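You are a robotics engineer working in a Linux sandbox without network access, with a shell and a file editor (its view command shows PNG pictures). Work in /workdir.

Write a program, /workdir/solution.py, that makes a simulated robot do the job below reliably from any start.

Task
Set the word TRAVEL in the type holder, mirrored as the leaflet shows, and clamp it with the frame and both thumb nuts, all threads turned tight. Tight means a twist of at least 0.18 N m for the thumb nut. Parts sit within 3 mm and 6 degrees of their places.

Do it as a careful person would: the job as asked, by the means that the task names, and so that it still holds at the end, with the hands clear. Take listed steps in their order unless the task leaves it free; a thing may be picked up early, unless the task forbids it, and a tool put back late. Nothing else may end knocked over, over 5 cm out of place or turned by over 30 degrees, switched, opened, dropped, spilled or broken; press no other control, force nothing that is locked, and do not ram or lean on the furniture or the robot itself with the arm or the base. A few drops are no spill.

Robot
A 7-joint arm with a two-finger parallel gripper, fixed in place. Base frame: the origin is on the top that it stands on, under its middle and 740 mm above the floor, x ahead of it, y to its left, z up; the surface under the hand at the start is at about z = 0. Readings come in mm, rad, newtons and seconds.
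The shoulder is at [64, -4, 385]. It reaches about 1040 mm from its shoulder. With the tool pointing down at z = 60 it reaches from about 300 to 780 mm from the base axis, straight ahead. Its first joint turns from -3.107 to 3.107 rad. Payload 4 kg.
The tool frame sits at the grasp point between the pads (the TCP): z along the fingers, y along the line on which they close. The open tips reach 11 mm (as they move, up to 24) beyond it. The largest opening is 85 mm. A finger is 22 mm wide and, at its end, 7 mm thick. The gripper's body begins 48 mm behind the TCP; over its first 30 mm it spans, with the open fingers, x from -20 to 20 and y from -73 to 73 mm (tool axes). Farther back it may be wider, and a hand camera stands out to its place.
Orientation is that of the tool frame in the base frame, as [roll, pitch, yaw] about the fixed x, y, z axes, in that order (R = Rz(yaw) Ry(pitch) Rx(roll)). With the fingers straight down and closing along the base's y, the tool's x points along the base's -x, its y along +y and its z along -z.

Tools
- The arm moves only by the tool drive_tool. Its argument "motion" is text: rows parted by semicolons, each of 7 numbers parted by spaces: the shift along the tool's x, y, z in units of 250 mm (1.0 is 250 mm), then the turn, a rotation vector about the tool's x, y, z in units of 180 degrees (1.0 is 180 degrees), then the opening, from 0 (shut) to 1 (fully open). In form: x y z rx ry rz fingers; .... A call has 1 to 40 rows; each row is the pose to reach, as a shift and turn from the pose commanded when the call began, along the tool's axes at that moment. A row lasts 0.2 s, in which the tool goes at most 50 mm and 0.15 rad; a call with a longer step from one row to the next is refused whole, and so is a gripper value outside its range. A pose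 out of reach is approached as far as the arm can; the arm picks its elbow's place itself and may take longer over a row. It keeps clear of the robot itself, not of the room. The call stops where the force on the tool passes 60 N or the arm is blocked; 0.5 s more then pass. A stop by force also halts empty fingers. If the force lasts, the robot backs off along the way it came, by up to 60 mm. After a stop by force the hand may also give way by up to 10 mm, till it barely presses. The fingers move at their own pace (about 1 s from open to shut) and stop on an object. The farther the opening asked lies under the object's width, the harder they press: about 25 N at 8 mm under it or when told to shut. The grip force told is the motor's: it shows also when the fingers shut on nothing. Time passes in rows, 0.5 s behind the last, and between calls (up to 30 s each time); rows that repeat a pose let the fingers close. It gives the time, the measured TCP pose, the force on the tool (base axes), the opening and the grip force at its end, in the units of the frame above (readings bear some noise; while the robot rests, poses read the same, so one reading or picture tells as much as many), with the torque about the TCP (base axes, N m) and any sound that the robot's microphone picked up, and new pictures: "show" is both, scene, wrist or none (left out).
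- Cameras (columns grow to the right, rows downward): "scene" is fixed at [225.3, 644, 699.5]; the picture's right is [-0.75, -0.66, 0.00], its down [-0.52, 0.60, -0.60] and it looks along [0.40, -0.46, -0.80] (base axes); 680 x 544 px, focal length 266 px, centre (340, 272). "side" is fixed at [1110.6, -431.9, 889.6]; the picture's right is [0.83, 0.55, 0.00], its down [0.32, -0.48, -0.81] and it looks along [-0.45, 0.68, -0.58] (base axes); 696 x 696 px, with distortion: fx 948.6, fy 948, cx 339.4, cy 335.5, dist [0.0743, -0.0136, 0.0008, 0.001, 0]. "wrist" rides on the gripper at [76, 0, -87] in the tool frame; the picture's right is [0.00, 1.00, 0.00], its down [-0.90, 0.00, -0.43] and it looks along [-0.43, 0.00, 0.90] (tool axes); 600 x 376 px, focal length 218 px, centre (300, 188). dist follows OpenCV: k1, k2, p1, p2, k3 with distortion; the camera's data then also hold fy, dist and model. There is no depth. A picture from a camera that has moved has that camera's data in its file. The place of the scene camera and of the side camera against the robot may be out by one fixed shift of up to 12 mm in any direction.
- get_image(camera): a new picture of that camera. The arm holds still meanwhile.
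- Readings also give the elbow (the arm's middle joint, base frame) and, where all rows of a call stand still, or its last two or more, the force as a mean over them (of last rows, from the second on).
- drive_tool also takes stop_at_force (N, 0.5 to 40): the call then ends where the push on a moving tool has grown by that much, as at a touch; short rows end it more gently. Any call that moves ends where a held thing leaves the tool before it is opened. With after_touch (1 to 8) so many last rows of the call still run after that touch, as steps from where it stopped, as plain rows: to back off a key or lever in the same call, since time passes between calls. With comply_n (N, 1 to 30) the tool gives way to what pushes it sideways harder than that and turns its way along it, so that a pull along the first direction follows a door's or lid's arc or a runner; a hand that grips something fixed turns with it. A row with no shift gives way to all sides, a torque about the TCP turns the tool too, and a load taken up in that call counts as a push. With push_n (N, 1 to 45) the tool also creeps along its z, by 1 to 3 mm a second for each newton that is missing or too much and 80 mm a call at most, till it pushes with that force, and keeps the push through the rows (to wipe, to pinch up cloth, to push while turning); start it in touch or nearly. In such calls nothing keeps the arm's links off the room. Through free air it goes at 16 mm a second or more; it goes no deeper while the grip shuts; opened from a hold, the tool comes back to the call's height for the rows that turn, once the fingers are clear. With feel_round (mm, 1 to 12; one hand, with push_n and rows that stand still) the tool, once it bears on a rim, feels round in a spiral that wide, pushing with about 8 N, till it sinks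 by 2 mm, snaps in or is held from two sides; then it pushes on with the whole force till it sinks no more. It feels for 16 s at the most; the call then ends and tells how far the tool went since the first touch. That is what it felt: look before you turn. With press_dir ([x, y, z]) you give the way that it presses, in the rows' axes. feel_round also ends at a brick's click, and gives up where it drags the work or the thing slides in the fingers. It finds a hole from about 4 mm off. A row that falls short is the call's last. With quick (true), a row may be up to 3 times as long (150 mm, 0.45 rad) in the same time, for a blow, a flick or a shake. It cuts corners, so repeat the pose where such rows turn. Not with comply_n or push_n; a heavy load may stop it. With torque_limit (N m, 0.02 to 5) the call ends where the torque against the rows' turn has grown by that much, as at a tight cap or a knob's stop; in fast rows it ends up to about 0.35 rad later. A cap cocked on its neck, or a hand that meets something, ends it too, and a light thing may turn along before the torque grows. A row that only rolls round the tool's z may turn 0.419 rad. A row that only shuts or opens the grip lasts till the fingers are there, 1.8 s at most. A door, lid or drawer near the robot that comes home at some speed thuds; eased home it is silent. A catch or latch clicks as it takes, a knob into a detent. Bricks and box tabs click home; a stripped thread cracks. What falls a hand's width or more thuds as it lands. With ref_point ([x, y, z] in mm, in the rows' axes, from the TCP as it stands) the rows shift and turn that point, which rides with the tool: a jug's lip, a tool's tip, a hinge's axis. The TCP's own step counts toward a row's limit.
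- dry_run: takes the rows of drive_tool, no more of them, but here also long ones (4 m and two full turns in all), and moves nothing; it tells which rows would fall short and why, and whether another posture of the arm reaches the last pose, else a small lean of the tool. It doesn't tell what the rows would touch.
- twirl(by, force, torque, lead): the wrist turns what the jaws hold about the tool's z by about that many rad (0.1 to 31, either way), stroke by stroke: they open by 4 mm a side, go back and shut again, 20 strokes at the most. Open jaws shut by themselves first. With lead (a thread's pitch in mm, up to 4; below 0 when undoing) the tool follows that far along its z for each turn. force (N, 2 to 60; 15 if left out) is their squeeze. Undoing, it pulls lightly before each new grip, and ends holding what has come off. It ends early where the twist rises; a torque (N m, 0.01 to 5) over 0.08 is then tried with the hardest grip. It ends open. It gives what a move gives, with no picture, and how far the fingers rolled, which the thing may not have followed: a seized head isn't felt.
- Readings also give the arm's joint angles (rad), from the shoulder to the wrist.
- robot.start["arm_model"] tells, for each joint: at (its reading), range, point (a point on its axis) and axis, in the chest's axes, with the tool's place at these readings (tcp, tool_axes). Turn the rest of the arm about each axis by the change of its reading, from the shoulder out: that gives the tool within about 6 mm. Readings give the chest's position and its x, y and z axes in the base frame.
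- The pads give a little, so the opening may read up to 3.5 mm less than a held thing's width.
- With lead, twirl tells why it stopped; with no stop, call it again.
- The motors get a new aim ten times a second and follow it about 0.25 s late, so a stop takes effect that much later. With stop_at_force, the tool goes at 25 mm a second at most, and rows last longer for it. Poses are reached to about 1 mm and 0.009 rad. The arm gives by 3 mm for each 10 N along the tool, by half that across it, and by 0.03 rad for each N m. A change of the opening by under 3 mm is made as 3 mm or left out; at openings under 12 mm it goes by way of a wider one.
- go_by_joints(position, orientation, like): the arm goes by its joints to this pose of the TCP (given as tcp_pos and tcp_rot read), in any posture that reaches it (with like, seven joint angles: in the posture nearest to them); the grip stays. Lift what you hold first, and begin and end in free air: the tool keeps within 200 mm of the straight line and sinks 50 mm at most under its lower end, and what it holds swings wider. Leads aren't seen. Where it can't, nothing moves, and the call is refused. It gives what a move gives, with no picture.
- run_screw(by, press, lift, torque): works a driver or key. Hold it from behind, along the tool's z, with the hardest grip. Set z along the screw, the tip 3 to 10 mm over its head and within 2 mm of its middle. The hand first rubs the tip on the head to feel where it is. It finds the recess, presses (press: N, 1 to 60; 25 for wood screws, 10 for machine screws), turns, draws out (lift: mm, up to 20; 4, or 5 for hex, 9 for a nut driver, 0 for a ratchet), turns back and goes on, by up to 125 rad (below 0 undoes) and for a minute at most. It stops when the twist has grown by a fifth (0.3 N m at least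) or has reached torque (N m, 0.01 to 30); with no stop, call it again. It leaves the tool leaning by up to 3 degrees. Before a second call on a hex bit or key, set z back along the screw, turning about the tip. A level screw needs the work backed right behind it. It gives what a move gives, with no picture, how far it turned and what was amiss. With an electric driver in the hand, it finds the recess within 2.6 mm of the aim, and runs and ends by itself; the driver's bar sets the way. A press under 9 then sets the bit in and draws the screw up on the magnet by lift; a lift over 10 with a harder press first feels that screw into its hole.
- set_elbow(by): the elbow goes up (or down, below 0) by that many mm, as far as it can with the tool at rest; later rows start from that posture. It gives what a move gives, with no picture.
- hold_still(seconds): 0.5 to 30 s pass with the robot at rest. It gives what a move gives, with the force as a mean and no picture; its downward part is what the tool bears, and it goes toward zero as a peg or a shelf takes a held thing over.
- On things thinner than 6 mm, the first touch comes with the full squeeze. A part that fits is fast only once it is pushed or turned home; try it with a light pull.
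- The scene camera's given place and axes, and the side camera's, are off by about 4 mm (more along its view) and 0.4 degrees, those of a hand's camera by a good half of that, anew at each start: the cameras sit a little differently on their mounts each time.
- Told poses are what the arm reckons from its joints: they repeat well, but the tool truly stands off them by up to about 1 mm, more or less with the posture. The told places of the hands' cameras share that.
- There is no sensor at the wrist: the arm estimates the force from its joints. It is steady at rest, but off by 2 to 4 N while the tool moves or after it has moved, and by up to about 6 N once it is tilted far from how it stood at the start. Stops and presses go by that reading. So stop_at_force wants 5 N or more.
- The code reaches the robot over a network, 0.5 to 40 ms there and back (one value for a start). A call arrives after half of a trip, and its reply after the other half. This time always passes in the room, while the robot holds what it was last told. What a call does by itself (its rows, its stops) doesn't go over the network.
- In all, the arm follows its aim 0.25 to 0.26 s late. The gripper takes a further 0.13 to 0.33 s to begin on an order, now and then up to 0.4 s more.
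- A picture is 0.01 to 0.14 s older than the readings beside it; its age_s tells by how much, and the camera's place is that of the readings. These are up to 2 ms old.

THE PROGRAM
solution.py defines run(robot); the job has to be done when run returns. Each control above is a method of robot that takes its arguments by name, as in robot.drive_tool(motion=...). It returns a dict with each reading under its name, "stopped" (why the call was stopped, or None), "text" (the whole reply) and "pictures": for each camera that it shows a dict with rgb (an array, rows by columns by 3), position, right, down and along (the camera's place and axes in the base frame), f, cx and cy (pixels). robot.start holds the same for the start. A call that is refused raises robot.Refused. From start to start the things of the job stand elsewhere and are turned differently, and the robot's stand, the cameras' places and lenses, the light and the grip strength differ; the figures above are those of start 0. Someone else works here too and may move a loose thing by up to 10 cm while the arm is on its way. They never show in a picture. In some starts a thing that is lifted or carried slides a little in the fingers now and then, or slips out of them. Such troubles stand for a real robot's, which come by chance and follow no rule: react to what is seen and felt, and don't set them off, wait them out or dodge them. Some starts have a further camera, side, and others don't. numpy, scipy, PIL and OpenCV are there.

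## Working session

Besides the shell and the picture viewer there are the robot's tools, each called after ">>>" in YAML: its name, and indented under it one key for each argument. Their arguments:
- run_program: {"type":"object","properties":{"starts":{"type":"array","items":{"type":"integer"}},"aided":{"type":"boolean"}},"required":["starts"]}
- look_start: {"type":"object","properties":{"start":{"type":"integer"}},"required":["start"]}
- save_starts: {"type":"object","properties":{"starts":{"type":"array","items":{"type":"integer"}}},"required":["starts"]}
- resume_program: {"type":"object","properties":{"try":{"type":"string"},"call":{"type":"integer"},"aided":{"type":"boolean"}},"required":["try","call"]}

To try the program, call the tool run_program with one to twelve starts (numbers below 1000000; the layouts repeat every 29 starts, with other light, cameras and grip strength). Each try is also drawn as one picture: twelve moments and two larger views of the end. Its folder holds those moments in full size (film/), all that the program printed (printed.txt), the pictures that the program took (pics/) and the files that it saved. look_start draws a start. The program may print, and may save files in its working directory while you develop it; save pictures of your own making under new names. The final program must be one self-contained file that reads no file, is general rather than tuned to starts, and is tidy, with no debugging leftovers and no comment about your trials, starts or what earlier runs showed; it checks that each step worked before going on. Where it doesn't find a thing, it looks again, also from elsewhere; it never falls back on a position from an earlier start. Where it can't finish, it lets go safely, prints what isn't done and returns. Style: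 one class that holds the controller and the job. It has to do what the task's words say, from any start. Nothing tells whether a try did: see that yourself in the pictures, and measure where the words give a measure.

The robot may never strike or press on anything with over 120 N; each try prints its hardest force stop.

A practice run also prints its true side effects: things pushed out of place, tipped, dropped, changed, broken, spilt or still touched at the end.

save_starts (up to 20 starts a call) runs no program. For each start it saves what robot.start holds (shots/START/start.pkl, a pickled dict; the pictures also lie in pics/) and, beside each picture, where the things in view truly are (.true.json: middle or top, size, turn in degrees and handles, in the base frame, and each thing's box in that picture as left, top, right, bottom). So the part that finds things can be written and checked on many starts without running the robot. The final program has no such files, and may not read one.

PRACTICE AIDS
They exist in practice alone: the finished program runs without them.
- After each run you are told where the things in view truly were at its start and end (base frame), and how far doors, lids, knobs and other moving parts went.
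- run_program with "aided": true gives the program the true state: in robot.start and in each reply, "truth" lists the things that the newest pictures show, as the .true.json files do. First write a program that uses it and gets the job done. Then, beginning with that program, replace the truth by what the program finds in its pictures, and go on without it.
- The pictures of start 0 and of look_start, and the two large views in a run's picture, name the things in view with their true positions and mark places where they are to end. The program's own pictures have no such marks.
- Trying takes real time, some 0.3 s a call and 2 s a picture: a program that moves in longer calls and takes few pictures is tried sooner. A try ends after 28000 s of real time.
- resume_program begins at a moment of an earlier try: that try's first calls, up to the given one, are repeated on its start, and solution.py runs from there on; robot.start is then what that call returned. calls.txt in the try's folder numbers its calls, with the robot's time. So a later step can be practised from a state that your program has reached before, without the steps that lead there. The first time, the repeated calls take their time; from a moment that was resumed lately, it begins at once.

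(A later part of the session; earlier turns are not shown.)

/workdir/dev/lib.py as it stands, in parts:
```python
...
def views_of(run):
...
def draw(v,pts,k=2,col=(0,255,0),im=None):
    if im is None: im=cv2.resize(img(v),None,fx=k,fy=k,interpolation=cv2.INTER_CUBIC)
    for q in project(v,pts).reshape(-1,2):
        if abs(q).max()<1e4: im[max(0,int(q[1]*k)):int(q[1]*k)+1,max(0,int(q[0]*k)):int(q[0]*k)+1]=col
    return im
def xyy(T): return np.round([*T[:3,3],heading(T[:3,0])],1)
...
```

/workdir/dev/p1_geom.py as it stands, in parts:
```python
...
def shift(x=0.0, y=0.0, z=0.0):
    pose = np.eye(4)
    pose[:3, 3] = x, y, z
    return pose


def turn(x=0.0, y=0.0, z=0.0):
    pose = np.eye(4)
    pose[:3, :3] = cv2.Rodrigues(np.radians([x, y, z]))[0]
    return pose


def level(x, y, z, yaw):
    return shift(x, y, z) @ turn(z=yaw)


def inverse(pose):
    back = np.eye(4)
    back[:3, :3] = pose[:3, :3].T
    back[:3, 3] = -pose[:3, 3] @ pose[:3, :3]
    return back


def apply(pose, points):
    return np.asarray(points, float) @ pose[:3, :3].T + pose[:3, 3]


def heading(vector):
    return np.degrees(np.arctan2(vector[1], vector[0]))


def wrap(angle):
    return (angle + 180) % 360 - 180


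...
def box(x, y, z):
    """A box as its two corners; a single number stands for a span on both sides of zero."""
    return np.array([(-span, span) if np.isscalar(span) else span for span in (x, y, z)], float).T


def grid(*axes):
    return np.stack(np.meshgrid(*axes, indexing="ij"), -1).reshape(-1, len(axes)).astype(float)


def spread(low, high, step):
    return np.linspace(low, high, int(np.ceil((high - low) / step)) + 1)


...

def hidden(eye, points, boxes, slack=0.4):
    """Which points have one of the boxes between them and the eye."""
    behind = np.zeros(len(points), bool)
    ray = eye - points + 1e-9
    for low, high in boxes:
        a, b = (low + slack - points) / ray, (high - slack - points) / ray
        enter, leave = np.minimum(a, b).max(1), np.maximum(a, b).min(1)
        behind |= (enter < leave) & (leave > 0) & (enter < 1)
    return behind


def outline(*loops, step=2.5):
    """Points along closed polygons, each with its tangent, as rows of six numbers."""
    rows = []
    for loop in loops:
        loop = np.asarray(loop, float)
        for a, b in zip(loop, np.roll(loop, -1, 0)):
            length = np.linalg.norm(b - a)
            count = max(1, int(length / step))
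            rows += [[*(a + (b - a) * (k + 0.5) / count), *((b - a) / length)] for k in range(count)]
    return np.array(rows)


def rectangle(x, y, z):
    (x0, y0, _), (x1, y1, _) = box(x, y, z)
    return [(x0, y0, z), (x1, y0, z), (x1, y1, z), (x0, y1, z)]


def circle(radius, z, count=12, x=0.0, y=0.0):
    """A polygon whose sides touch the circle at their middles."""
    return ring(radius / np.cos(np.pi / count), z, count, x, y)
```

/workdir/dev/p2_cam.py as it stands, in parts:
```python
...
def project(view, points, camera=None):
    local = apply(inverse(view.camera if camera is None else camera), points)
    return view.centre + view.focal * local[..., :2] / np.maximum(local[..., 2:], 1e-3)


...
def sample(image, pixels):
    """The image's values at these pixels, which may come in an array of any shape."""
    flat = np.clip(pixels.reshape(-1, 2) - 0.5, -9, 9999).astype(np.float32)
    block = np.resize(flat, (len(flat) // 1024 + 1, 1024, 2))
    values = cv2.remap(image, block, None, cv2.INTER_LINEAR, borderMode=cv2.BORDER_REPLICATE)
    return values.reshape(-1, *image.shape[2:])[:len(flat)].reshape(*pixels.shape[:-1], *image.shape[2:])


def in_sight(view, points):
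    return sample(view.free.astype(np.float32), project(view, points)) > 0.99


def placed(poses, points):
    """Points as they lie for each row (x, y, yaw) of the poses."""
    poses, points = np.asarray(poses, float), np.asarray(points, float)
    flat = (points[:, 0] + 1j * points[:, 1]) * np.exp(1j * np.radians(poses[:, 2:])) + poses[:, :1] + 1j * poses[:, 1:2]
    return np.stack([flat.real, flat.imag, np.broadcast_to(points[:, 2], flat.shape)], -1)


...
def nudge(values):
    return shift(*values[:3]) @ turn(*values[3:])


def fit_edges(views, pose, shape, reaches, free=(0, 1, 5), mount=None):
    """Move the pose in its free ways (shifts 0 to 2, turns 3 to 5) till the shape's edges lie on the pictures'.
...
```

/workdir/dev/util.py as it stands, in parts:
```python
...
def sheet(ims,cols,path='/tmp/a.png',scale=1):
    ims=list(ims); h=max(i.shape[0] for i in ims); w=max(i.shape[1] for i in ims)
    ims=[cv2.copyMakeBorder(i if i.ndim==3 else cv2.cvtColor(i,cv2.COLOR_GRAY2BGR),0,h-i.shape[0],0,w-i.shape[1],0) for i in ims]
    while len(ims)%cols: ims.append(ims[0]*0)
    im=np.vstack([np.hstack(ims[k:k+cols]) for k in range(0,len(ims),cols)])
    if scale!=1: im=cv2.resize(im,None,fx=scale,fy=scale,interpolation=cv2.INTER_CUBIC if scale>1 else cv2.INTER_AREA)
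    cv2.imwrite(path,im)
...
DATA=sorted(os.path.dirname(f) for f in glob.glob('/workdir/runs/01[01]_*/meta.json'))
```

View /tmp/a.png

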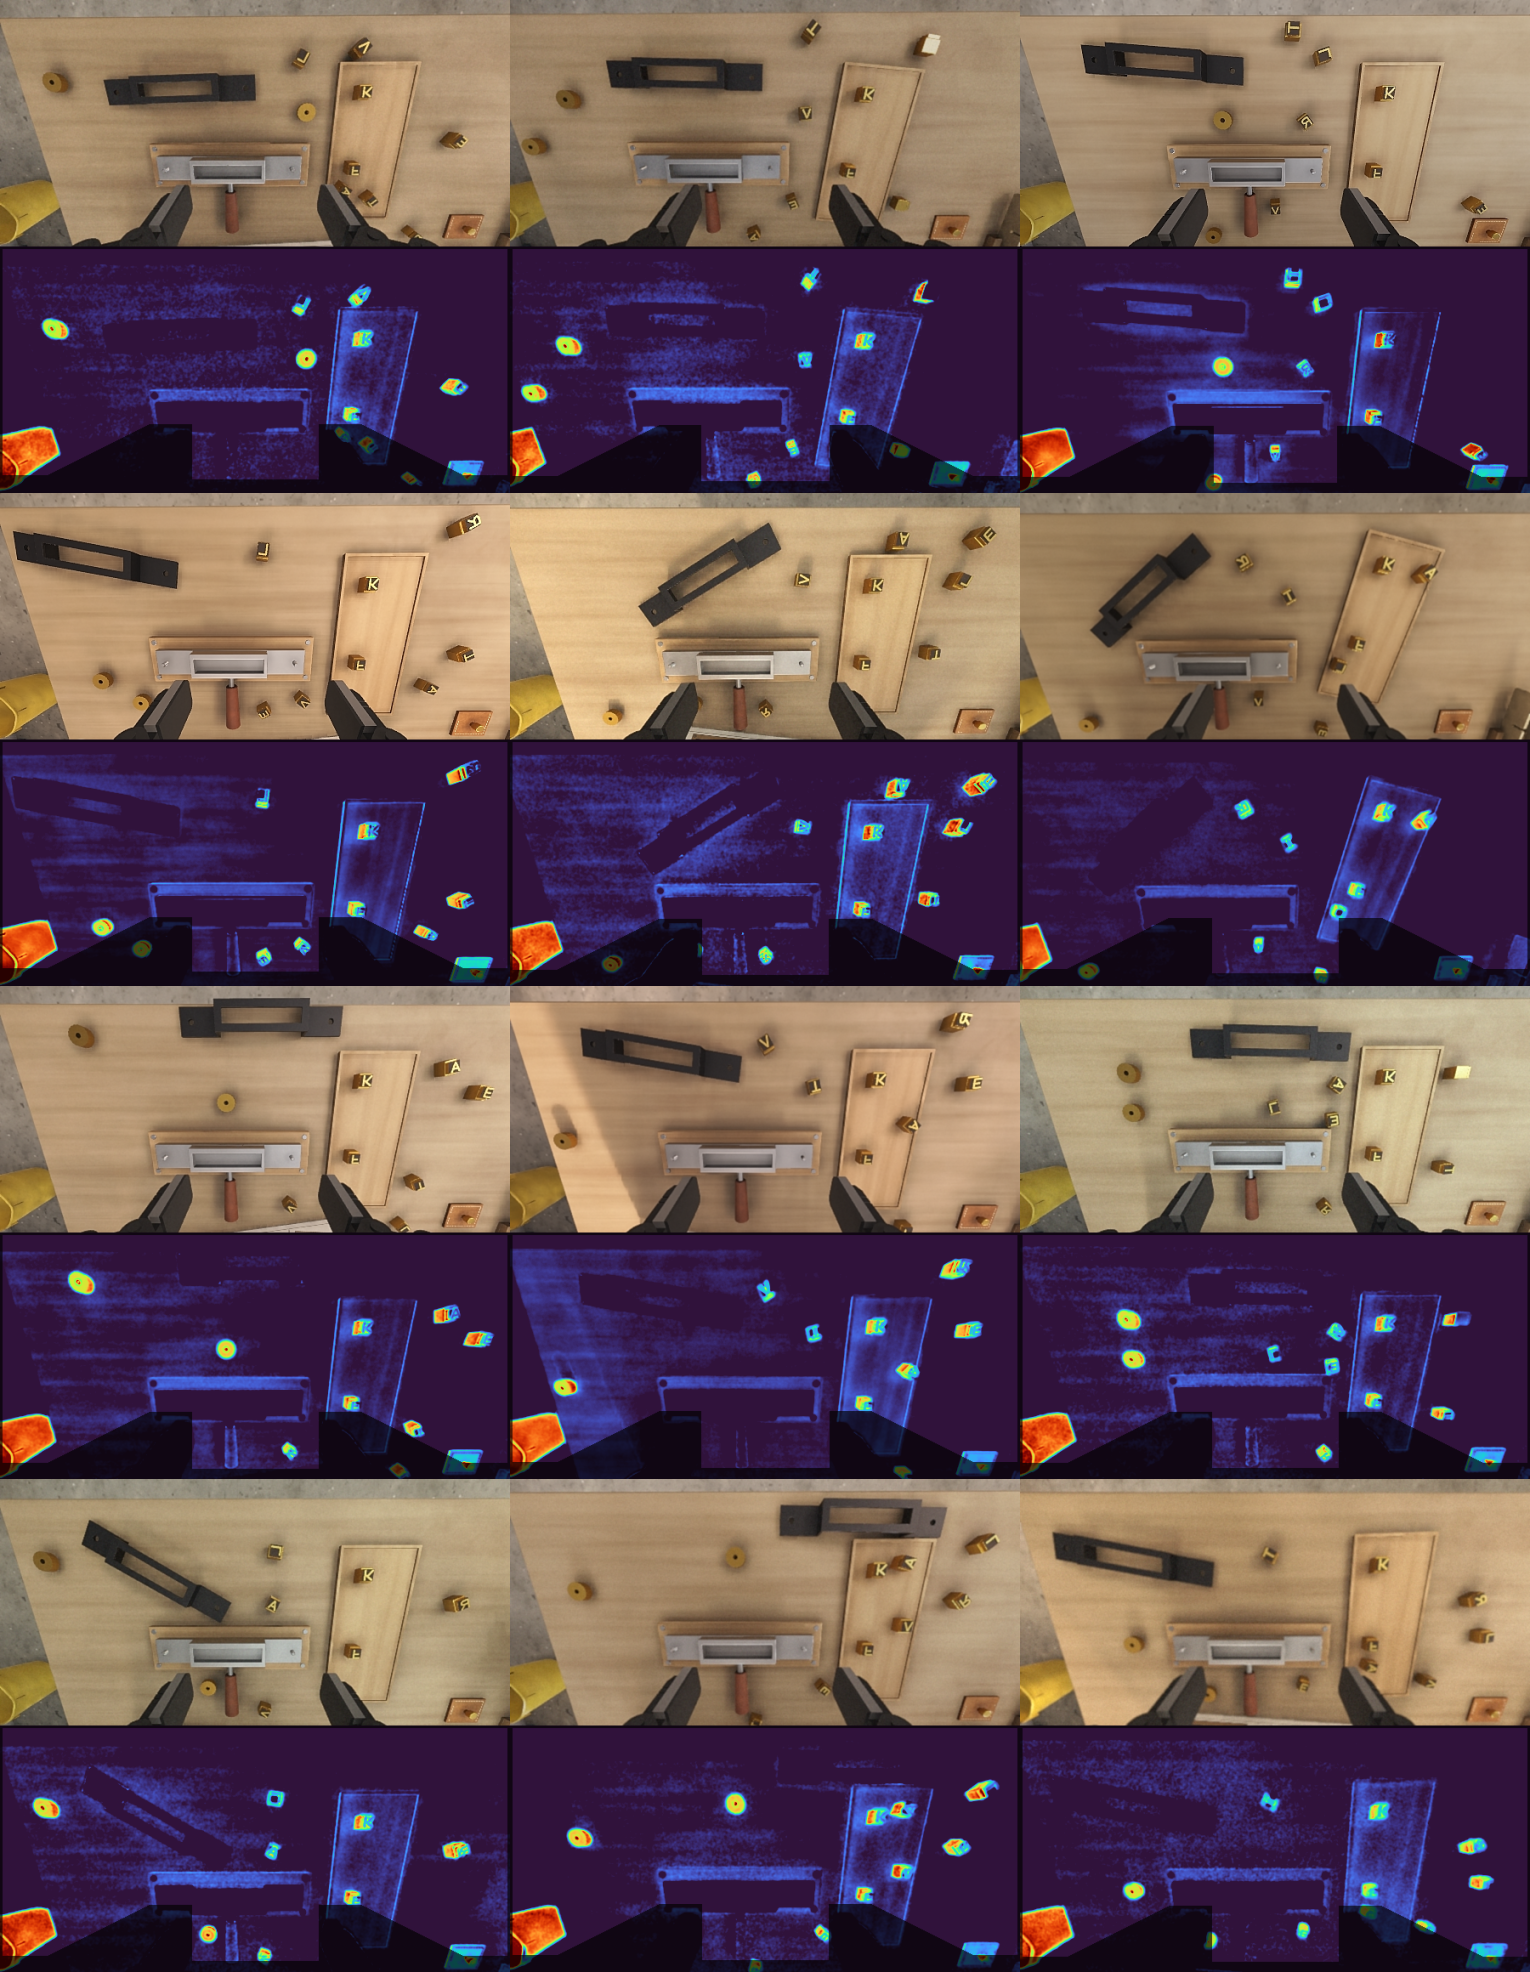

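```bash
cd /workdir
cat > dev/p4_parts.py <<'EOF'


# ---------------------------------------------------------------- the loose parts

WORD = "TRAVEL"
SORT_HEIGHT, NUT_HEIGHT, FRAME_HEIGHT = 23.0, 14.0, 26.0

# Centre lines of the mirrored letters as seen from above, as x + iy. F and K are the spare sorts.
GLYPHS = {
    "T": [[-6 + 5.8j, 6 + 5.8j], [5.8j, -7j]],
    "R": [[4.8 - 7j, 4.8 + 5.8j, -1.5 + 5.8j, -4.4 + 4.3j, -4.4 + 1.5j, -1.5, 4.8], [-0.2, -5.4 - 6.7j]],
    "A": [[-5.25 - 6.9j, 5.8j, 5.25 - 6.9j], [-3.2 - 2.4j, 3.2 - 2.4j]],
    "V": [[-5.25 + 6.9j, -5.8j, 5.25 + 6.9j]],
    "E": [[-5.5 + 5.8j, 4.3 + 5.8j, 4.3 - 5.8j, -5.5 - 5.8j], [4.3, -3.7]],
    "L": [[4.3 + 7j, 4.3 - 5.8j, -5.5 - 5.8j]],
    "F": [[-5.5 + 5.8j, 4.3 + 5.8j, 4.3 - 7j], [4.3, -3.7]],
    "K": [[4.8 + 7j, 4.8 - 7j], [4.8 - 0.7j, -5.6 + 6.5j], [1 + 1.7j, -5.4 - 6.7j]],
}
FACE = grid(spread(-6.8, 6.8, 0.5), spread(-7.3, 7.3, 0.5), [SORT_HEIGHT])
DISC = np.array([point for point in grid(range(-8, 9), range(-8, 9), [0]) if np.linalg.norm(point) < 8.2])


def box_edges(*boxes, step=2.5):
    rows = []
    for corners in boxes:
        for axis, (i, j) in product(range(3), product((0, 1), repeat=2)):
            a = np.roll([corners[0, axis], corners[i, axis - 2], corners[j, axis - 1]], axis)
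            line = outline([a, a + np.eye(3)[axis] * (corners[1] - corners[0])], step=step)
            rows.append(line[:len(line) // 2])
    return np.vstack(rows)


SORT_BOXES = [box(8, 10, (0, 16)), box(7.9, 8.2, (15, 20.5))]
SORT = SimpleNamespace(edges=box_edges(*SORT_BOXES, step=2), boxes=SORT_BOXES + [box(7, 7.4, (20, 22.5))])
NUT = SimpleNamespace(edges=outline(circle(12.9, NUT_HEIGHT, 32), circle(3.0, NUT_HEIGHT, 20)),
                      boxes=[box(x, y, (0, NUT_HEIGHT)) for x, y in ((12, 5), (9.2, 9.2), (5, 12))])
FRAME_BOXES = ([box(59.5, span, (22, 26)) for span in ((-18, -8.7), (8.7, 18))]
               + [box(sorted((side * a, side * b)), 18, z) for side in (-1, 1)
                  for a, b, z in ((50, 59.5, (22, 26)), (55, 59.5, (0, 26)), (55, 110, (0, 5)))])
FRAME = SimpleNamespace(
    edges=outline(rectangle(59.5, 18, 26), rectangle(50, 8.7, 26),
                  *[rectangle(span, 18, z) for span in ((-110, -56), (56, 110)) for z in (0, 5)],
                  *[circle(3.7, 5, 12, x) for x in (-STUD_X, STUD_X)]),
    boxes=FRAME_BOXES)


def ink(letter, points):
    """How much of the letter's raised stroke lies at these points of a sort's face."""
    points, cover = points[..., 0] + 1j * points[..., 1], 0.0
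    for stroke in GLYPHS[letter]:
        for a, b in zip(stroke, stroke[1:]):
            local = (points - a) * abs(b - a) / (b - a)
            depth = np.minimum(1.2 - abs(local.imag), np.minimum(local.real, abs(b - a) - local.real))
            cover = cover + np.clip(0.5 + depth, 0, 1)
    return np.minimum(cover, 1)


def normalised(values):
    values = values - values.mean(-1, keepdims=True)
    return values / (np.linalg.norm(values, axis=-1, keepdims=True) + 1e-6)


def shine(view, points):
    return sample(view.rgb, project(view, points))[..., :2].sum(-1)


@lru_cache(maxsize=None)
def turned_glyphs():
    return normalised(np.array([ink(letter, placed(grid([0], [0], -np.arange(0, 360, 10)), DISC)) for letter in GLYPHS]))


def fit_glyph(views, pose, letter, free=(0, 1, 2, 5)):
    """Move a sort's pose till its letter lies on the pictures. Returns the pose and the correlation."""
    wanted = normalised(ink(letter, FACE))

    def misfit(there):
        return np.concatenate([normalised(shine(view, apply(there, FACE))) - wanted for view in views])

    ways = np.eye(6)[list(free)] * [0.3, 0.3, 0.5, 2, 2, 2]
    for _ in range(8):
        face = pose @ shift(z=SORT_HEIGHT)
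        down = shift(z=-SORT_HEIGHT)
        slopes = np.stack([misfit(face @ nudge(way) @ down) - misfit(face @ nudge(-way) @ down) for way in ways], 1) / 2
        steps = np.linalg.solve(slopes.T @ slopes + 1e-5 * np.eye(len(ways)), -slopes.T @ misfit(pose))
        pose = face @ nudge(steps.clip(-3, 3) @ ways) @ down
    return pose, 1 - 0.5 * np.sum(misfit(pose) ** 2) / len(views)


def read_sort(views, spot, levels):
    """The upright sort near the spot that fits best, as letter, pose and correlation."""
    places = grid(spot[0] + np.arange(-11, 12), spot[1] + np.arange(-11, 12), levels)
    patches = sum(normalised(shine(view, places[:, None] + DISC + [0, 0, SORT_HEIGHT])) for view in views)
    scores = patches @ turned_glyphs().transpose(0, 2, 1)
    fits = []
    for index in np.argsort(-scores.max((1, 2)))[:4]:
        place, yaw = np.unravel_index(scores[index].argmax(), scores[index].shape)
        letter = list(GLYPHS)[index]
        fits.append((letter, *fit_glyph(views, level(*places[place], 10 * yaw), letter)))
    return sorted(fits, key=lambda fit: -fit[2])


def yellowness(view, wood):
    return np.clip((view.colour[..., 1] - wood[1] - 0.14) / 0.14, 0, 1)


def brass_spots(views, wood, middle, size, screens):
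    """Places of small brass things in a square of the table, the clearest first."""
    step = 3.0
    axes = [spread(-size, size, step)] * 2
    points = grid(*axes, [12]) + [middle[0], middle[1], 0]
    total, count = np.zeros(len(points)), np.zeros(len(points))
    for view in views:
        seen = in_sight(view, points) & (np.linalg.norm(points - view.camera[:3, 3], axis=1) < 520)
        seen[seen] = ~screens(view.camera[:3, 3], points[seen])
        total += seen * sample(yellowness(view, wood), project(view, points))
        count += seen
    brass = (total / np.maximum(count, 1)).reshape(len(axes[0]), -1).astype(np.float32)
    blob = cv2.GaussianBlur(brass, (0, 0), 6 / step) - cv2.GaussianBlur(brass, (0, 0), 20 / step)
    peaks = np.flatnonzero((blob == cv2.dilate(blob, np.ones((11, 11)))) & (blob > 0.2))
    return [(points[index, :2], blob.flat[index]) for index in sorted(peaks, key=lambda index: -blob.flat[index])]
EOF
cat > /tmp/t5.py <<'EOF'
exec(open('/workdir/dev/lib.py').read())
R=[]
for run in DATA:
    m,V=views_of(run); C=[v for v in V if v.tag=='close']; out=[]; t0=time.time()
    for a,b in zip(C[::2],C[1::2]):
        t=a.info; c=np.array(t['centre'])
        if 'frame' in t['name']: continue
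        f=read_sort([a,b],c[:2]+[3,-4],[0,6])
        l,T,s=f[0]
        if 'sort' in t['name'] and not t['tilt']:
            e=xyy(T)-[*c[:2],t['foot_top_z'][0],t['yaw']]; e[3]=wrap(e[3]); R.append([*e,s,s-f[1][2]])
            out.append(f"{l}{'' if l.lower()==t['name'][7] else '!!!'} {s:.2f}/{f[1][2]:.2f} z{e[2]:.1f}")
        else: out.append(f"[{t['name'][-4:]} {s:.2f}]")
    print(run[-7:],' '.join(out),round(time.time()-t0,1))
R=np.array(R); print(R.mean(0),R.std(0),R.min(0),R.max(0))
EOF
python /tmp/t5.py
```

```text
_start0 [ nut 0.55] L 0.97/0.72 z-0.1 [ nut 0.50] A 0.96/0.87 z0.1 V 0.96/0.86 z0.5 K 0.95/0.68 z-0.6 F 0.96/0.78 z-0.5 T 0.97/0.79 z-0.3 R 0.92/0.63 z-0.7 E 0.96/0.74 z-0.5 [over 0.55] 1.2
start17 [ nut 0.54] [ nut 0.54] A 0.89/0.82 z0.7 E 0.95/0.75 z0.7 V 0.97/0.85 z-0.2 T 0.96/0.80 z0.2 F 0.96/0.77 z1.1 K 0.96/0.68 z-0.5 [sort 0.55] [sort 0.57] [over 0.52] 1.1
start28 [ nut 0.49] [ nut 0.42] V 0.90/0.80 z0.8 T 0.92/0.72 z0.3 R 0.91/0.60 z-0.3 L 0.90/0.72 z0.1 F 0.92/0.76 z0.9 K 0.89/0.62 z0.0 E 0.94/0.74 z1.2 [over 0.47] 1.0
start11 [ nut 0.52] [ nut 0.60] L 0.94/0.66 z1.0 E 0.91/0.75 z0.8 V 0.95/0.85 z0.7 K 0.91/0.64 z0.0 F 0.91/0.74 z0.5 R 0.94/0.66 z-1.0 A 0.93/0.84 z0.1 T 0.94/0.75 z1.3 [over 0.43] 1.1
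_start2 [ nut 0.50] [ nut 0.50] R 0.93/0.67 z0.8 V 0.97/0.86 z-0.4 K 0.94/0.68 z-0.2 F 0.97/0.78 z1.4 A 0.96/0.87 z0.3 T 0.98/0.77 z0.6 L 0.97/0.69 z0.7 E 0.96/0.77 z0.6 [over 0.56] 1.1
start21 [ nut 0.52] [ nut 0.49] R 0.94/0.71 z-0.6 V 0.96/0.86 z0.3 T 0.95/0.75 z-0.8 E 0.94/0.78 z-0.4 L 0.95/0.65 z1.0 F 0.96/0.75 z-0.1 K 0.93/0.69 z-0.2 A 0.94/0.85 z-0.2 [over 0.63] 1.1
start23 [ nut 0.46] [ nut 0.45] V 0.94/0.83 z0.6 F 0.96/0.77 z1.1 K 0.94/0.65 z1.3 T 0.95/0.70 z1.1 A 0.97/0.87 z0.6 E 0.96/0.77 z0.7 [over 0.54] 0.9
_start4 [ nut 0.61] [ nut 0.52] V 0.97/0.85 z-0.1 T 0.98/0.80 z1.2 K 0.95/0.71 z0.3 F 0.96/0.76 z0.8 A 0.94/0.86 z0.9 L 0.95/0.75 z-0.9 R 0.96/0.64 z0.8 E 0.97/0.77 z0.8 [over 0.52] 1.1
start43 [ nut 0.45] [ nut 0.49] L 0.97/0.81 z1.2 R 0.96/0.71 z0.9 E 0.97/0.77 z0.5 A 0.97/0.88 z1.1 K 0.95/0.67 z1.0 F 0.97/0.76 z0.0 [sort 0.53] T 0.97/0.78 z-0.4 [over 0.55] 1.1
_start5 [ nut 0.51] [ nut 0.55] V 0.94/0.85 z0.0 A 0.98/0.88 z-0.2 L 0.96/0.79 z-0.7 T 0.98/0.75 z0.4 K 0.95/0.68 z-0.1 F 0.96/0.76 z1.3 R 0.94/0.67 z-0.9 [over 0.54] 1.0
_start7 [ nut 0.54] [ nut 0.49] T 0.93/0.71 z-0.4 E 0.95/0.74 z-0.7 F 0.96/0.75 z0.0 K 0.95/0.76 z-0.9 A 0.96/0.86 z-0.7 V 0.96/0.84 z-0.7 R 0.94/0.68 z-0.6 L 0.96/0.78 z-0.3 [over 0.56] 1.1
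_start8 [ nut 0.51] [ nut 0.55] T 0.95/0.76 z-0.4 E 0.94/0.73 z-0.3 K 0.93/0.71 z0.3 F 0.95/0.73 z-0.2 A 0.94/0.85 z-0.4 V 0.93/0.83 z-0.2 R 0.92/0.69 z0.2 L 0.93/0.69 z-1.0 [over 0.64] 1.1
[ 0.01  0.2   0.18 -0.12  0.95  0.19] [0.68 0.49 0.66 0.41 0.02 0.06] [-2.   -1.   -1.   -1.1   0.89  0.07] [1.3  1.3  1.4  0.8  0.98 0.33]
```

```bash
cd /workdir && cat > /tmp/t6.py <<'EOF'
exec(open('/workdir/dev/lib.py').read())
R=[]; ims=[]
LIE=[shift(z=8)@turn(y=90)@shift(z=-11.5), shift(z=10)@turn(z=90)@turn(x=90)@shift(z=-11.5), shift(z=23)@turn(x=180)]
for run in DATA:
    m,V=views_of(run); C=[v for v in V if v.tag=='close']; out=[]; t0=time.time()
    for a,b in zip(C[::2],C[1::2]):
        t=a.info; c=np.array(t['centre'])
        if 'frame' in t['name'] or ('sort' in t['name'] and not t['tilt']): continue
        T,_,s=fit_edges([a,b],level(c[0]+3,c[1]-3,3,0),NUT,(12,6,3,2,2),(0,1,2))
        if 'nut' in t['name']:
            e=T[:3,3]-[*c[:2],0]; R.append([*e,s]); out.append(f"nut {s:.2f} {e}")
            P=apply(T,NUT.edges[:,:3]); im=draw(b,P,6); u=(project(b,T[:3,3]+[0,0,10])*6).astype(int); ims.append(cv2.getRectSubPix(im,(330,330),tuple(map(float,u))))
        else: out.append(f"[{t['name'][-4:]} {s:.2f}]")
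    print(run[-7:],' '.join(out),round(time.time()-t0,1))
R=np.array(R); print(R.mean(0),R.std(0),R.min(0),R.max(0)); sheet(ims[::2],6)
EOF
python /tmp/t6.py
```

```text
_start0 nut 1.00 [-1.19  1.27  1.17] nut 0.99 [-0.11  1.08  0.02] [over 0.27] 0.1
start17 nut 1.00 [ 0.09 -0.27  0.57] nut 0.97 [ 0.52 -0.2   0.66] [sort 0.23] [sort 0.28] [over 0.37] 0.1
start28 nut 0.97 [-1.45 -1.11  0.51] nut 0.93 [-1.69  0.32  0.46] [over 0.28] 0.1
start11 nut 0.99 [-1.18  0.42  1.03] nut 0.00 [ 3. -3.  3.] [over 0.24] 0.1
_start2 nut 0.98 [0.28 0.14 0.78] nut 1.00 [0.59 0.67 0.66] [over 0.33] 0.1
start21 nut 1.00 [-0.22 -0.18  0.6 ] nut 1.00 [0.09 0.31 1.18] [over 0.29] 0.1
start23 nut 0.96 [-0.18  1.16  0.47] nut 1.00 [0.53 0.61 1.37] [over 0.24] 0.1
_start4 nut 0.97 [0.39 0.25 0.62] nut 0.99 [0.52 0.51 0.48] [over 0.13] 0.1
start43 nut 1.00 [ 0.69 -0.05  1.11] nut 1.00 [ 1.12 -0.19  0.36] [sort 0.33] [over 0.40] 0.1
_start5 nut 0.99 [ 0.24 -0.65  1.13] nut 0.97 [0.15 0.05 0.56] [over 0.24] 0.1
_start7 nut 0.90 [-0.71  0.66 -1.54] nut 1.00 [-0.2   0.01  0.66] [over 0.26] 0.1
_start8 nut 0.90 [ 1.2  -0.47 -0.84] nut 0.93 [ 0.35  0.31 -0.28] [over 0.20] 0.1
[0.12 0.07 0.61 0.94] [0.95 0.84 0.81 0.2 ] [-1.69 -3.   -1.54  0.  ] [3.   1.27 3.   1.  ]
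```

View /tmp/a.png

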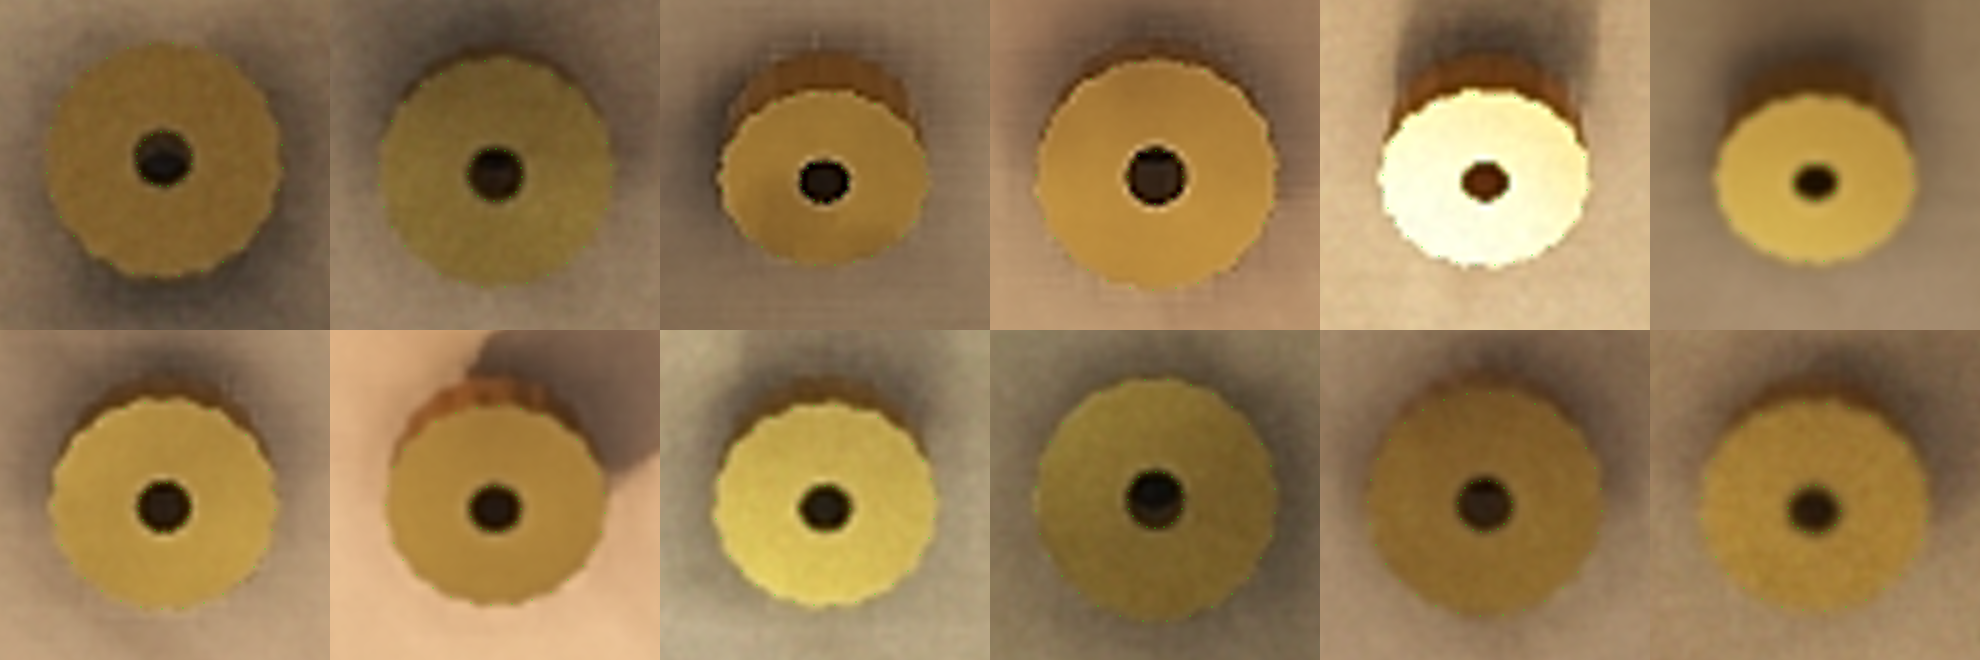

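```bash
cd /workdir && sed -i 's/circle(12.9, NUT_HEIGHT/circle(12.95, NUT_HEIGHT/' dev/p4_parts.py && cat > /tmp/t7.py <<'EOF'
exec(open('/workdir/dev/lib.py').read())
R=[]; ims=[]
LIE=[shift(z=8)@turn(y=90)@shift(z=-10.5), shift(z=10)@turn(z=90)@turn(x=90)@shift(z=-10.5), shift(z=23)@turn(x=180)]
def restshape(rest):
    E=SORT.edges; B=[np.sort(apply(rest,b),0) for b in SORT.boxes]
    return SimpleNamespace(edges=np.hstack([apply(rest,E[:,:3]),E[:,3:]@rest[:3,:3].T]),boxes=B)
for run in DATA:
    m,V=views_of(run); C=[v for v in V if v.tag=='close']; out=[]; t0=time.time()
    for a,b in zip(C[::2],C[1::2]):
        t=a.info; c=np.array(t['centre'])
        if not(('sort' in t['name'] and t['tilt']) or ('knob' in t['name'] and run[-2:] in('17','43','t0'))): continue
        F=[]
        for k,rest in enumerate(LIE):
            S=restshape(rest)
            for yaw in range(0,360 if k<2 else 180,20):
                T,_,s=fit_edges([a,b],level(c[0]+2,c[1]-2,2,yaw),S,(7,4,3,2),(0,1,2,5))
                F.append((s,k,T,S))
        F.sort(key=lambda f:-f[0]); print(run[-7:],t['name'],t['centre'],t['yaw'],round(time.time()-t0,1))
        seen=[]
        for s,k,T,S in F:
            key=(k,round(heading(T[:3,0])/10))
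            if key in seen: continue
            seen.append(key); print('   ',round(s,2),k,xyy(T))
            if len(seen)>3: break
        s,k,T,S=F[0]
        for v in (a,b):
            P=apply(T,S.edges[:,:3]); P=P[~hidden(apply(inverse(T),v.camera[:3,3]),S.edges[:,:3],S.boxes)]
            im=draw(v,P,7,(255,0,0)); u=(project(v,T[:3,3]+[0,0,10])*7).astype(int); ims.append(cv2.getRectSubPix(im,(400,400),tuple(map(float,u))))
sheet(ims,4)
EOF
python /tmp/t7.py
```

```text
_start0 knobbed cover [335.0, 85.0, 9.0] -90.0 1.4
    0.38 2 [325.1  84.  -15.  114.5]
    0.34 2 [325.9  80.9 -14.9  92.2]
    0.34 0 [326.6  81.1  -7.4 -58. ]
    0.31 1 [327.5  76.3 -13.8 -56. ]
start17 letter l sort [543.0, -337.0, 8.0] 125.0 1.4
    0.68 0 [ 541.6 -336.7   -2.9  -52.6]
    0.6 1 [ 542.9 -337.    -2.1  -59.3]
    0.56 1 [ 543.1 -336.5    0.6  121.8]
    0.56 2 [ 543.3 -337.    -6.6   31.9]
start17 letter r sort [368.0, -177.0, 8.0] -163.0 2.7
    0.81 2 [ 370.4 -175.2   -8.1   35.7]
    0.68 1 [ 370.7 -175.6   -4.4  -53.8]
    0.63 1 [ 370.2 -175.     0.8  125.5]
    0.59 0 [ 368.2 -176.7   -1.  -144.2]
start17 knobbed cover [262.0, -212.0, 9.0] -135.0 4.2
    0.4 1 [ 255.  -203.2  -16.9  -42. ]
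    0.39 1 [ 256.5 -203.8  -14.9  -46.5]
    0.38 2 [ 255.9 -200.6  -18.   136.8]
    0.36 0 [ 243.8 -190.1  -68.4   43.9]
start43 letter v sort [477.0, -330.0, 10.0] 135.0 1.3
    0.64 1 [ 477.5 -325.7   -0.6  134.5]
    0.63 1 [ 480.9 -329.1   -1.1  -45.4]
    0.61 1 [ 477.4 -329.2   -0.6 -135.5]
    0.5 2 [ 477.7 -328.5   -4.6  134.9]
start43 knobbed cover [226.0, -247.0, 9.0] -135.0 2.7
    0.45 2 [ 225.4 -241.9   -7.8   46.9]
    0.43 0 [ 224.5 -239.2   -8.5  -46.3]
    0.42 2 [ 223.6 -237.   -12.1  125.8]
    0.41 1 [ 225.1 -242.    -6.3  -43.3]
```

View /tmp/a.png

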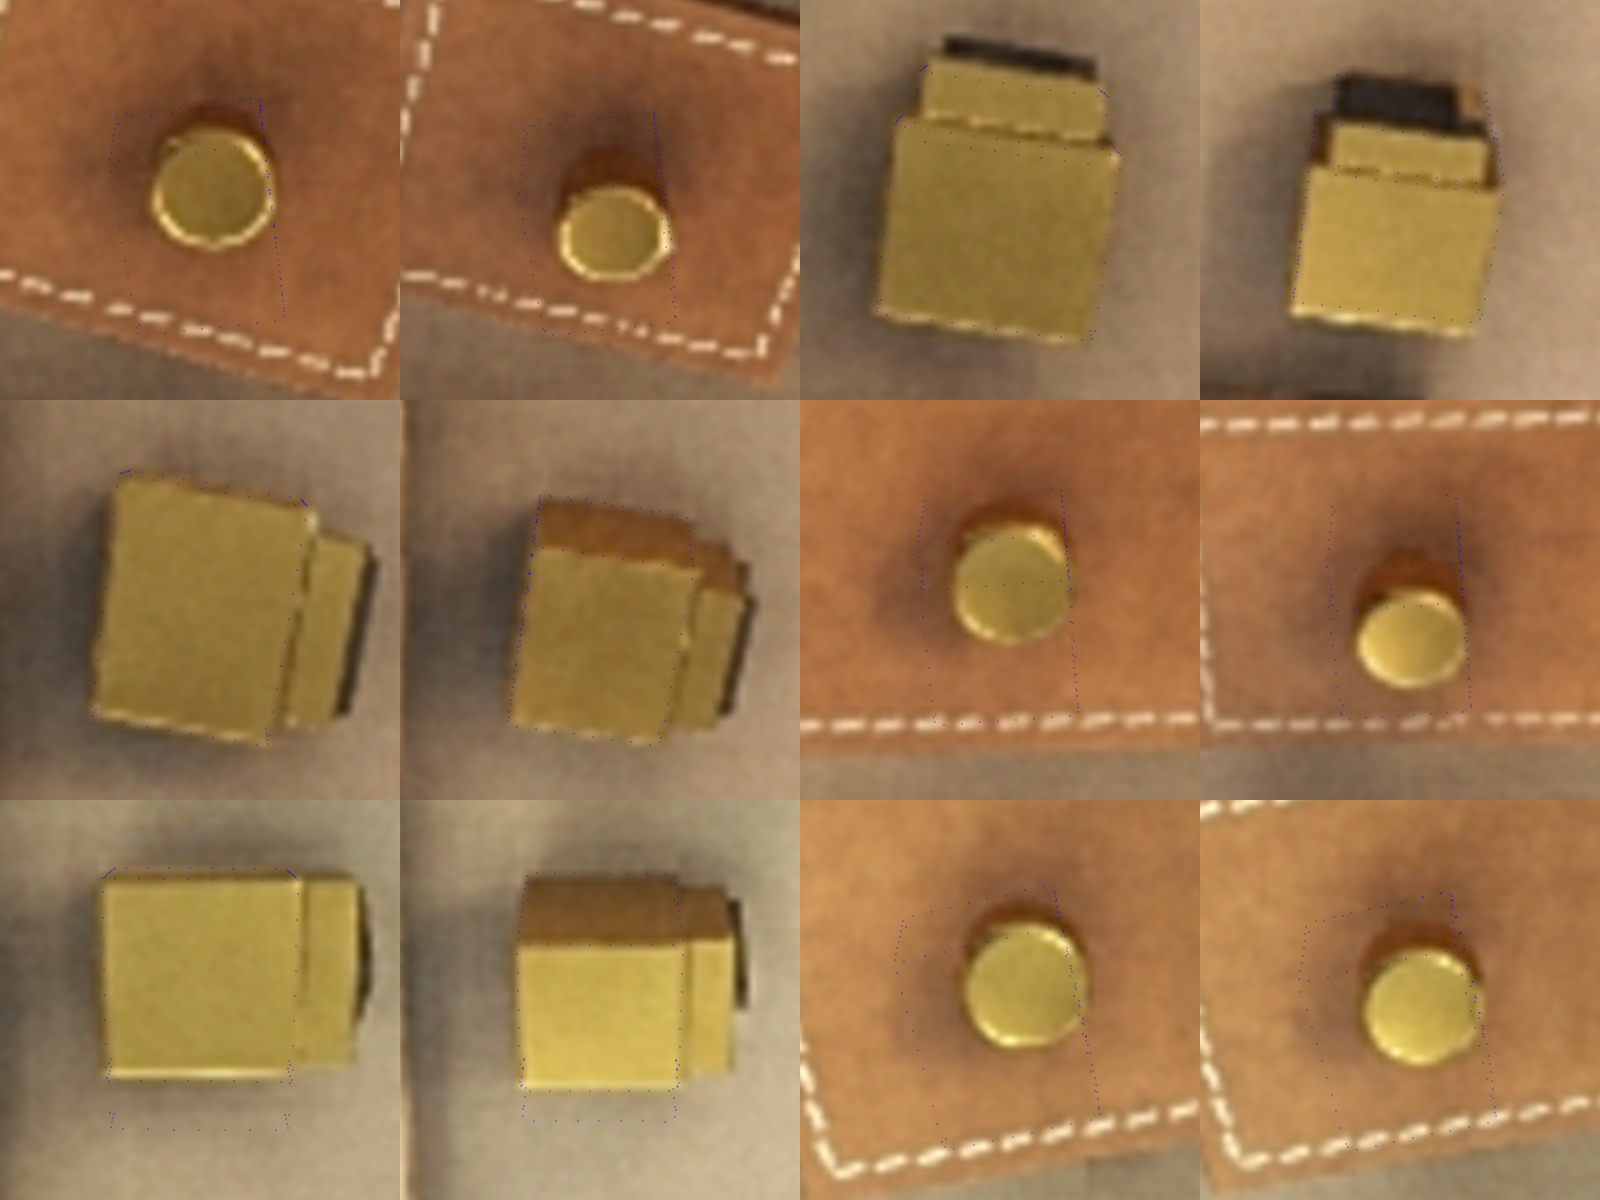

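```bash
cd /workdir && python - <<'EOF'
s=open('dev/p4_parts.py').read()
s=s.replace('''SORT_BOXES = [box(8, 10, (0, 16)), box(7.9, 8.2, (15, 20.5))]
SORT = SimpleNamespace(edges=box_edges(*SORT_BOXES, step=2), boxes=SORT_BOXES + [box(7, 7.4, (20, 22.5))])
NUT = SimpleNamespace(edges=outline(circle(12.95, NUT_HEIGHT, 32), circle(3.0, NUT_HEIGHT, 20)),
                      boxes=[box(x, y, (0, NUT_HEIGHT)) for x, y in ((12, 5), (9.2, 9.2), (5, 12))])
''','''SORT_BOXES = [box(8, 10, (0, 16)), box(7.4, 8.2, (14, 20.5)), box(7.1, 7.6, (20, 21.8))]
SORT = SimpleNamespace(edges=box_edges(*SORT_BOXES[:2], step=2), boxes=SORT_BOXES, dark=[False, False, True])
NUT = SimpleNamespace(edges=outline(circle(12.95, NUT_HEIGHT, 32), circle(3.0, NUT_HEIGHT, 20)), dark=[False] * 4,
                      boxes=[box(x, y, (0, NUT_HEIGHT)) for x, y in ((12.7, 4), (10.8, 8), (8, 10.8), (4, 12.7))])
''')
s=s.replace('''def yellowness(view, wood):
    return np.clip((view.colour[..., 1] - wood[1] - 0.14) / 0.14, 0, 1)
''','''def brassiness(colour, wood):
    """From 0 to 1: yellower than the table, or a pale glint."""
    red, yellow, bright = np.moveaxis(colour - wood, -1, 0)
    glint = np.minimum((bright - 0.3) / 0.1, (-red - 0.06) / 0.03) * (yellow > -0.15)
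    return np.clip(np.maximum((yellow - 0.14) / 0.14, glint), 0, 1)


def outline_fit(views, pose, shape, spot, wood):
    """How well the shape's brass and dark parts cover those in the pictures around the spot (1 at best)."""
    cost, area = 0.0, 0
    for view in views:
        points = grid(spread(-26, 26, 0.8), spread(-26, 26, 0.8), [10]) + [spot[0], spot[1], 0]
        colour = sample(view.colour, project(view, points))
        brass = brassiness(colour, wood)
        dark = np.clip((wood[2] - colour[:, 2] - 0.5) / 0.25, 0, 1) * (1 - brass)
        eye = apply(inverse(pose), view.camera[:3, 3])
        far = eye + 2 * (apply(inverse(pose), points) - eye)
        depth = np.array([ray_entry(eye, far, corners) for corners in shape.boxes])
        on = np.isfinite(depth.min(0))
        face = on & np.array(shape.dark)[depth.argmin(0)]
        near = np.isfinite(ray_entry(eye, far, np.array([np.min(shape.boxes, (0, 1)) - 5, np.max(shape.boxes, (0, 1)) + 5])))
        cost += np.where(face, 1 - dark - 0.7 * brass, np.where(on, 1 - brass + dark, near * (brass + 0.4 * dark))).sum()
        area += on.sum()
    return 1 - cost / max(area, 1)


def fit_fallen(views, spot, wood):
    """A sort on its side or face, or a nut on its rim, near the spot: as kind, pose and score."""
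    rests = [("sort", SORT, shift(-10.5, 0, 8) @ turn(y=90), 3), ("sort", SORT, shift(0, 10.5, 10) @ turn(x=90), 4),
             ("sort", SORT, shift(z=SORT_HEIGHT) @ turn(x=180), 5), ("nut", NUT, shift(0, 7, 13) @ turn(x=90), 4)]
    fits = []
    for (kind, shape, rest, axis), yaw in product(rests, range(0, 360, 20)):
        pose, _, share = fit_edges(views, level(*spot, 2, yaw) @ rest, shape, (6, 4, 3, 2), (0, 1, 2, axis))
        if (pose @ inverse(rest))[2, 3] > -3:
            fits.append((kind, pose, outline_fit(views, pose, shape, spot, wood) + 0.2 * share))
    return sorted(fits, key=lambda fit: -fit[2])
''')
s=s.replace("total += seen * sample(yellowness(view, wood), project(view, points))","total += seen * brassiness(sample(view.colour, project(view, points)), wood)")
open('dev/p4_parts.py','w').write(s)
s=open('dev/p1_geom.py').read()
a=s.index("def hidden"); b=s.index("def outline")
s=s[:a]+'''def ray_entry(eye, points, corners):
    """The share of the way from the eye to each point at which it enters the box; infinite where it doesn't."""
    a, b = (corners[:, None] - eye) / (points - eye + 1e-9)
    enter, leave = np.minimum(a, b).max(1), np.maximum(a, b).min(1)
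    return np.where((enter < leave) & (leave > 0) & (enter < 1), enter, np.inf)


def hidden(eye, points, boxes):
    """Which points have one of the boxes between them and the eye."""
    return np.any([np.isfinite(ray_entry(eye, points, corners + [[0.4], [-0.4]])) for corners in boxes], 0)


'''+s[b:]
open('dev/p1_geom.py','w').write(s)
EOF
cat >> dev/lib.py <<'EOF'
def wood_of(V,H):
    pts=apply(H,grid(spread(-400,200,10),spread(-150,100,10),[0]))
    return np.median(np.vstack([sample(v.colour,project(v,pts[in_sight(v,pts)])) for v in V if v.tag=='survey']),0)
EOF
cat > /tmp/t7.py <<'EOF'
exec(open('/workdir/dev/lib.py').read())
for run in DATA:
    m,V=views_of(run); C=[v for v in V if v.tag=='close']; out=[]; t0=time.time(); wood=wood_of(V,m['holder'])
    for a,b in zip(C[::2],C[1::2]):
        t=a.info; c=np.array(t['centre'])
        if not(('sort' in t['name'] and t['tilt']) or ('knob' in t['name'] and run[-2:] in('17','43','t0'))): continue
        F=fit_fallen([a,b],c[:2]+[2,-2],wood); print(run[-7:],t['name'],t['centre'],t['yaw'],round(time.time()-t0,1))
        seen=[]
        for k,T,s in F:
            key=(k,int(np.argmax(abs(T[2,:3]))),round(heading(T[:3,2])/20))
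            if key in seen: continue
            seen.append(key); print('   ',round(s,2),key[:2],apply(T,[0,0,11.5]),round(heading(T[:3,2])))
            if len(seen)>2: break
EOF
python /tmp/t7.py
```

```text
_start0 knobbed cover [335.0, 85.0, 9.0] -90.0 2.2
    0.33 ('nut', 1) [330.42  76.91  11.22] 173
    0.33 ('sort', 0) [344.24  78.67  23.4 ] -15
    0.33 ('sort', 0) [334.65  79.52  10.95] 44
start17 letter l sort [543.0, -337.0, 8.0] 125.0 2.0
    0.98 ('sort', 0) [ 542.58 -337.77    6.35] -52
    0.86 ('sort', 1) [ 543.57 -338.13    8.45] -59
    0.81 ('sort', 0) [ 543.93 -338.73   13.99] -33
start17 letter r sort [368.0, -177.0, 8.0] -163.0 4.0
    1.02 ('sort', 0) [ 367.5  -177.37    7.44] -145
    0.92 ('sort', 1) [ 368.21 -178.86   10.11] -145
    0.91 ('sort', 0) [ 369.79 -176.21    8.83] 36
start17 knobbed cover [262.0, -212.0, 9.0] -135.0 6.1
    0.27 ('sort', 0) [ 263.8  -224.06   24.72] -2
    0.21 ('sort', 1) [ 256.81 -213.5     9.1 ] 67
    0.17 ('sort', 1) [ 264.84 -222.29   22.56] 92
start43 letter v sort [477.0, -330.0, 10.0] 135.0 2.1
    1.05 ('sort', 1) [ 476.71 -329.96    9.34] -135
    0.97 ('sort', 1) [ 478.04 -328.51    9.3 ] 46
    0.91 ('sort', 0) [ 477.46 -331.     10.32] -138
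start43 knobbed cover [226.0, -247.0, 9.0] -135.0 4.1
    0.29 ('nut', 1) [ 237.49 -255.47   48.3 ] 132
    0.23 ('sort', 0) [ 219.72 -247.5    12.02] 84
    0.19 ('sort', 0) [ 230.75 -243.95   18.48] 161
```

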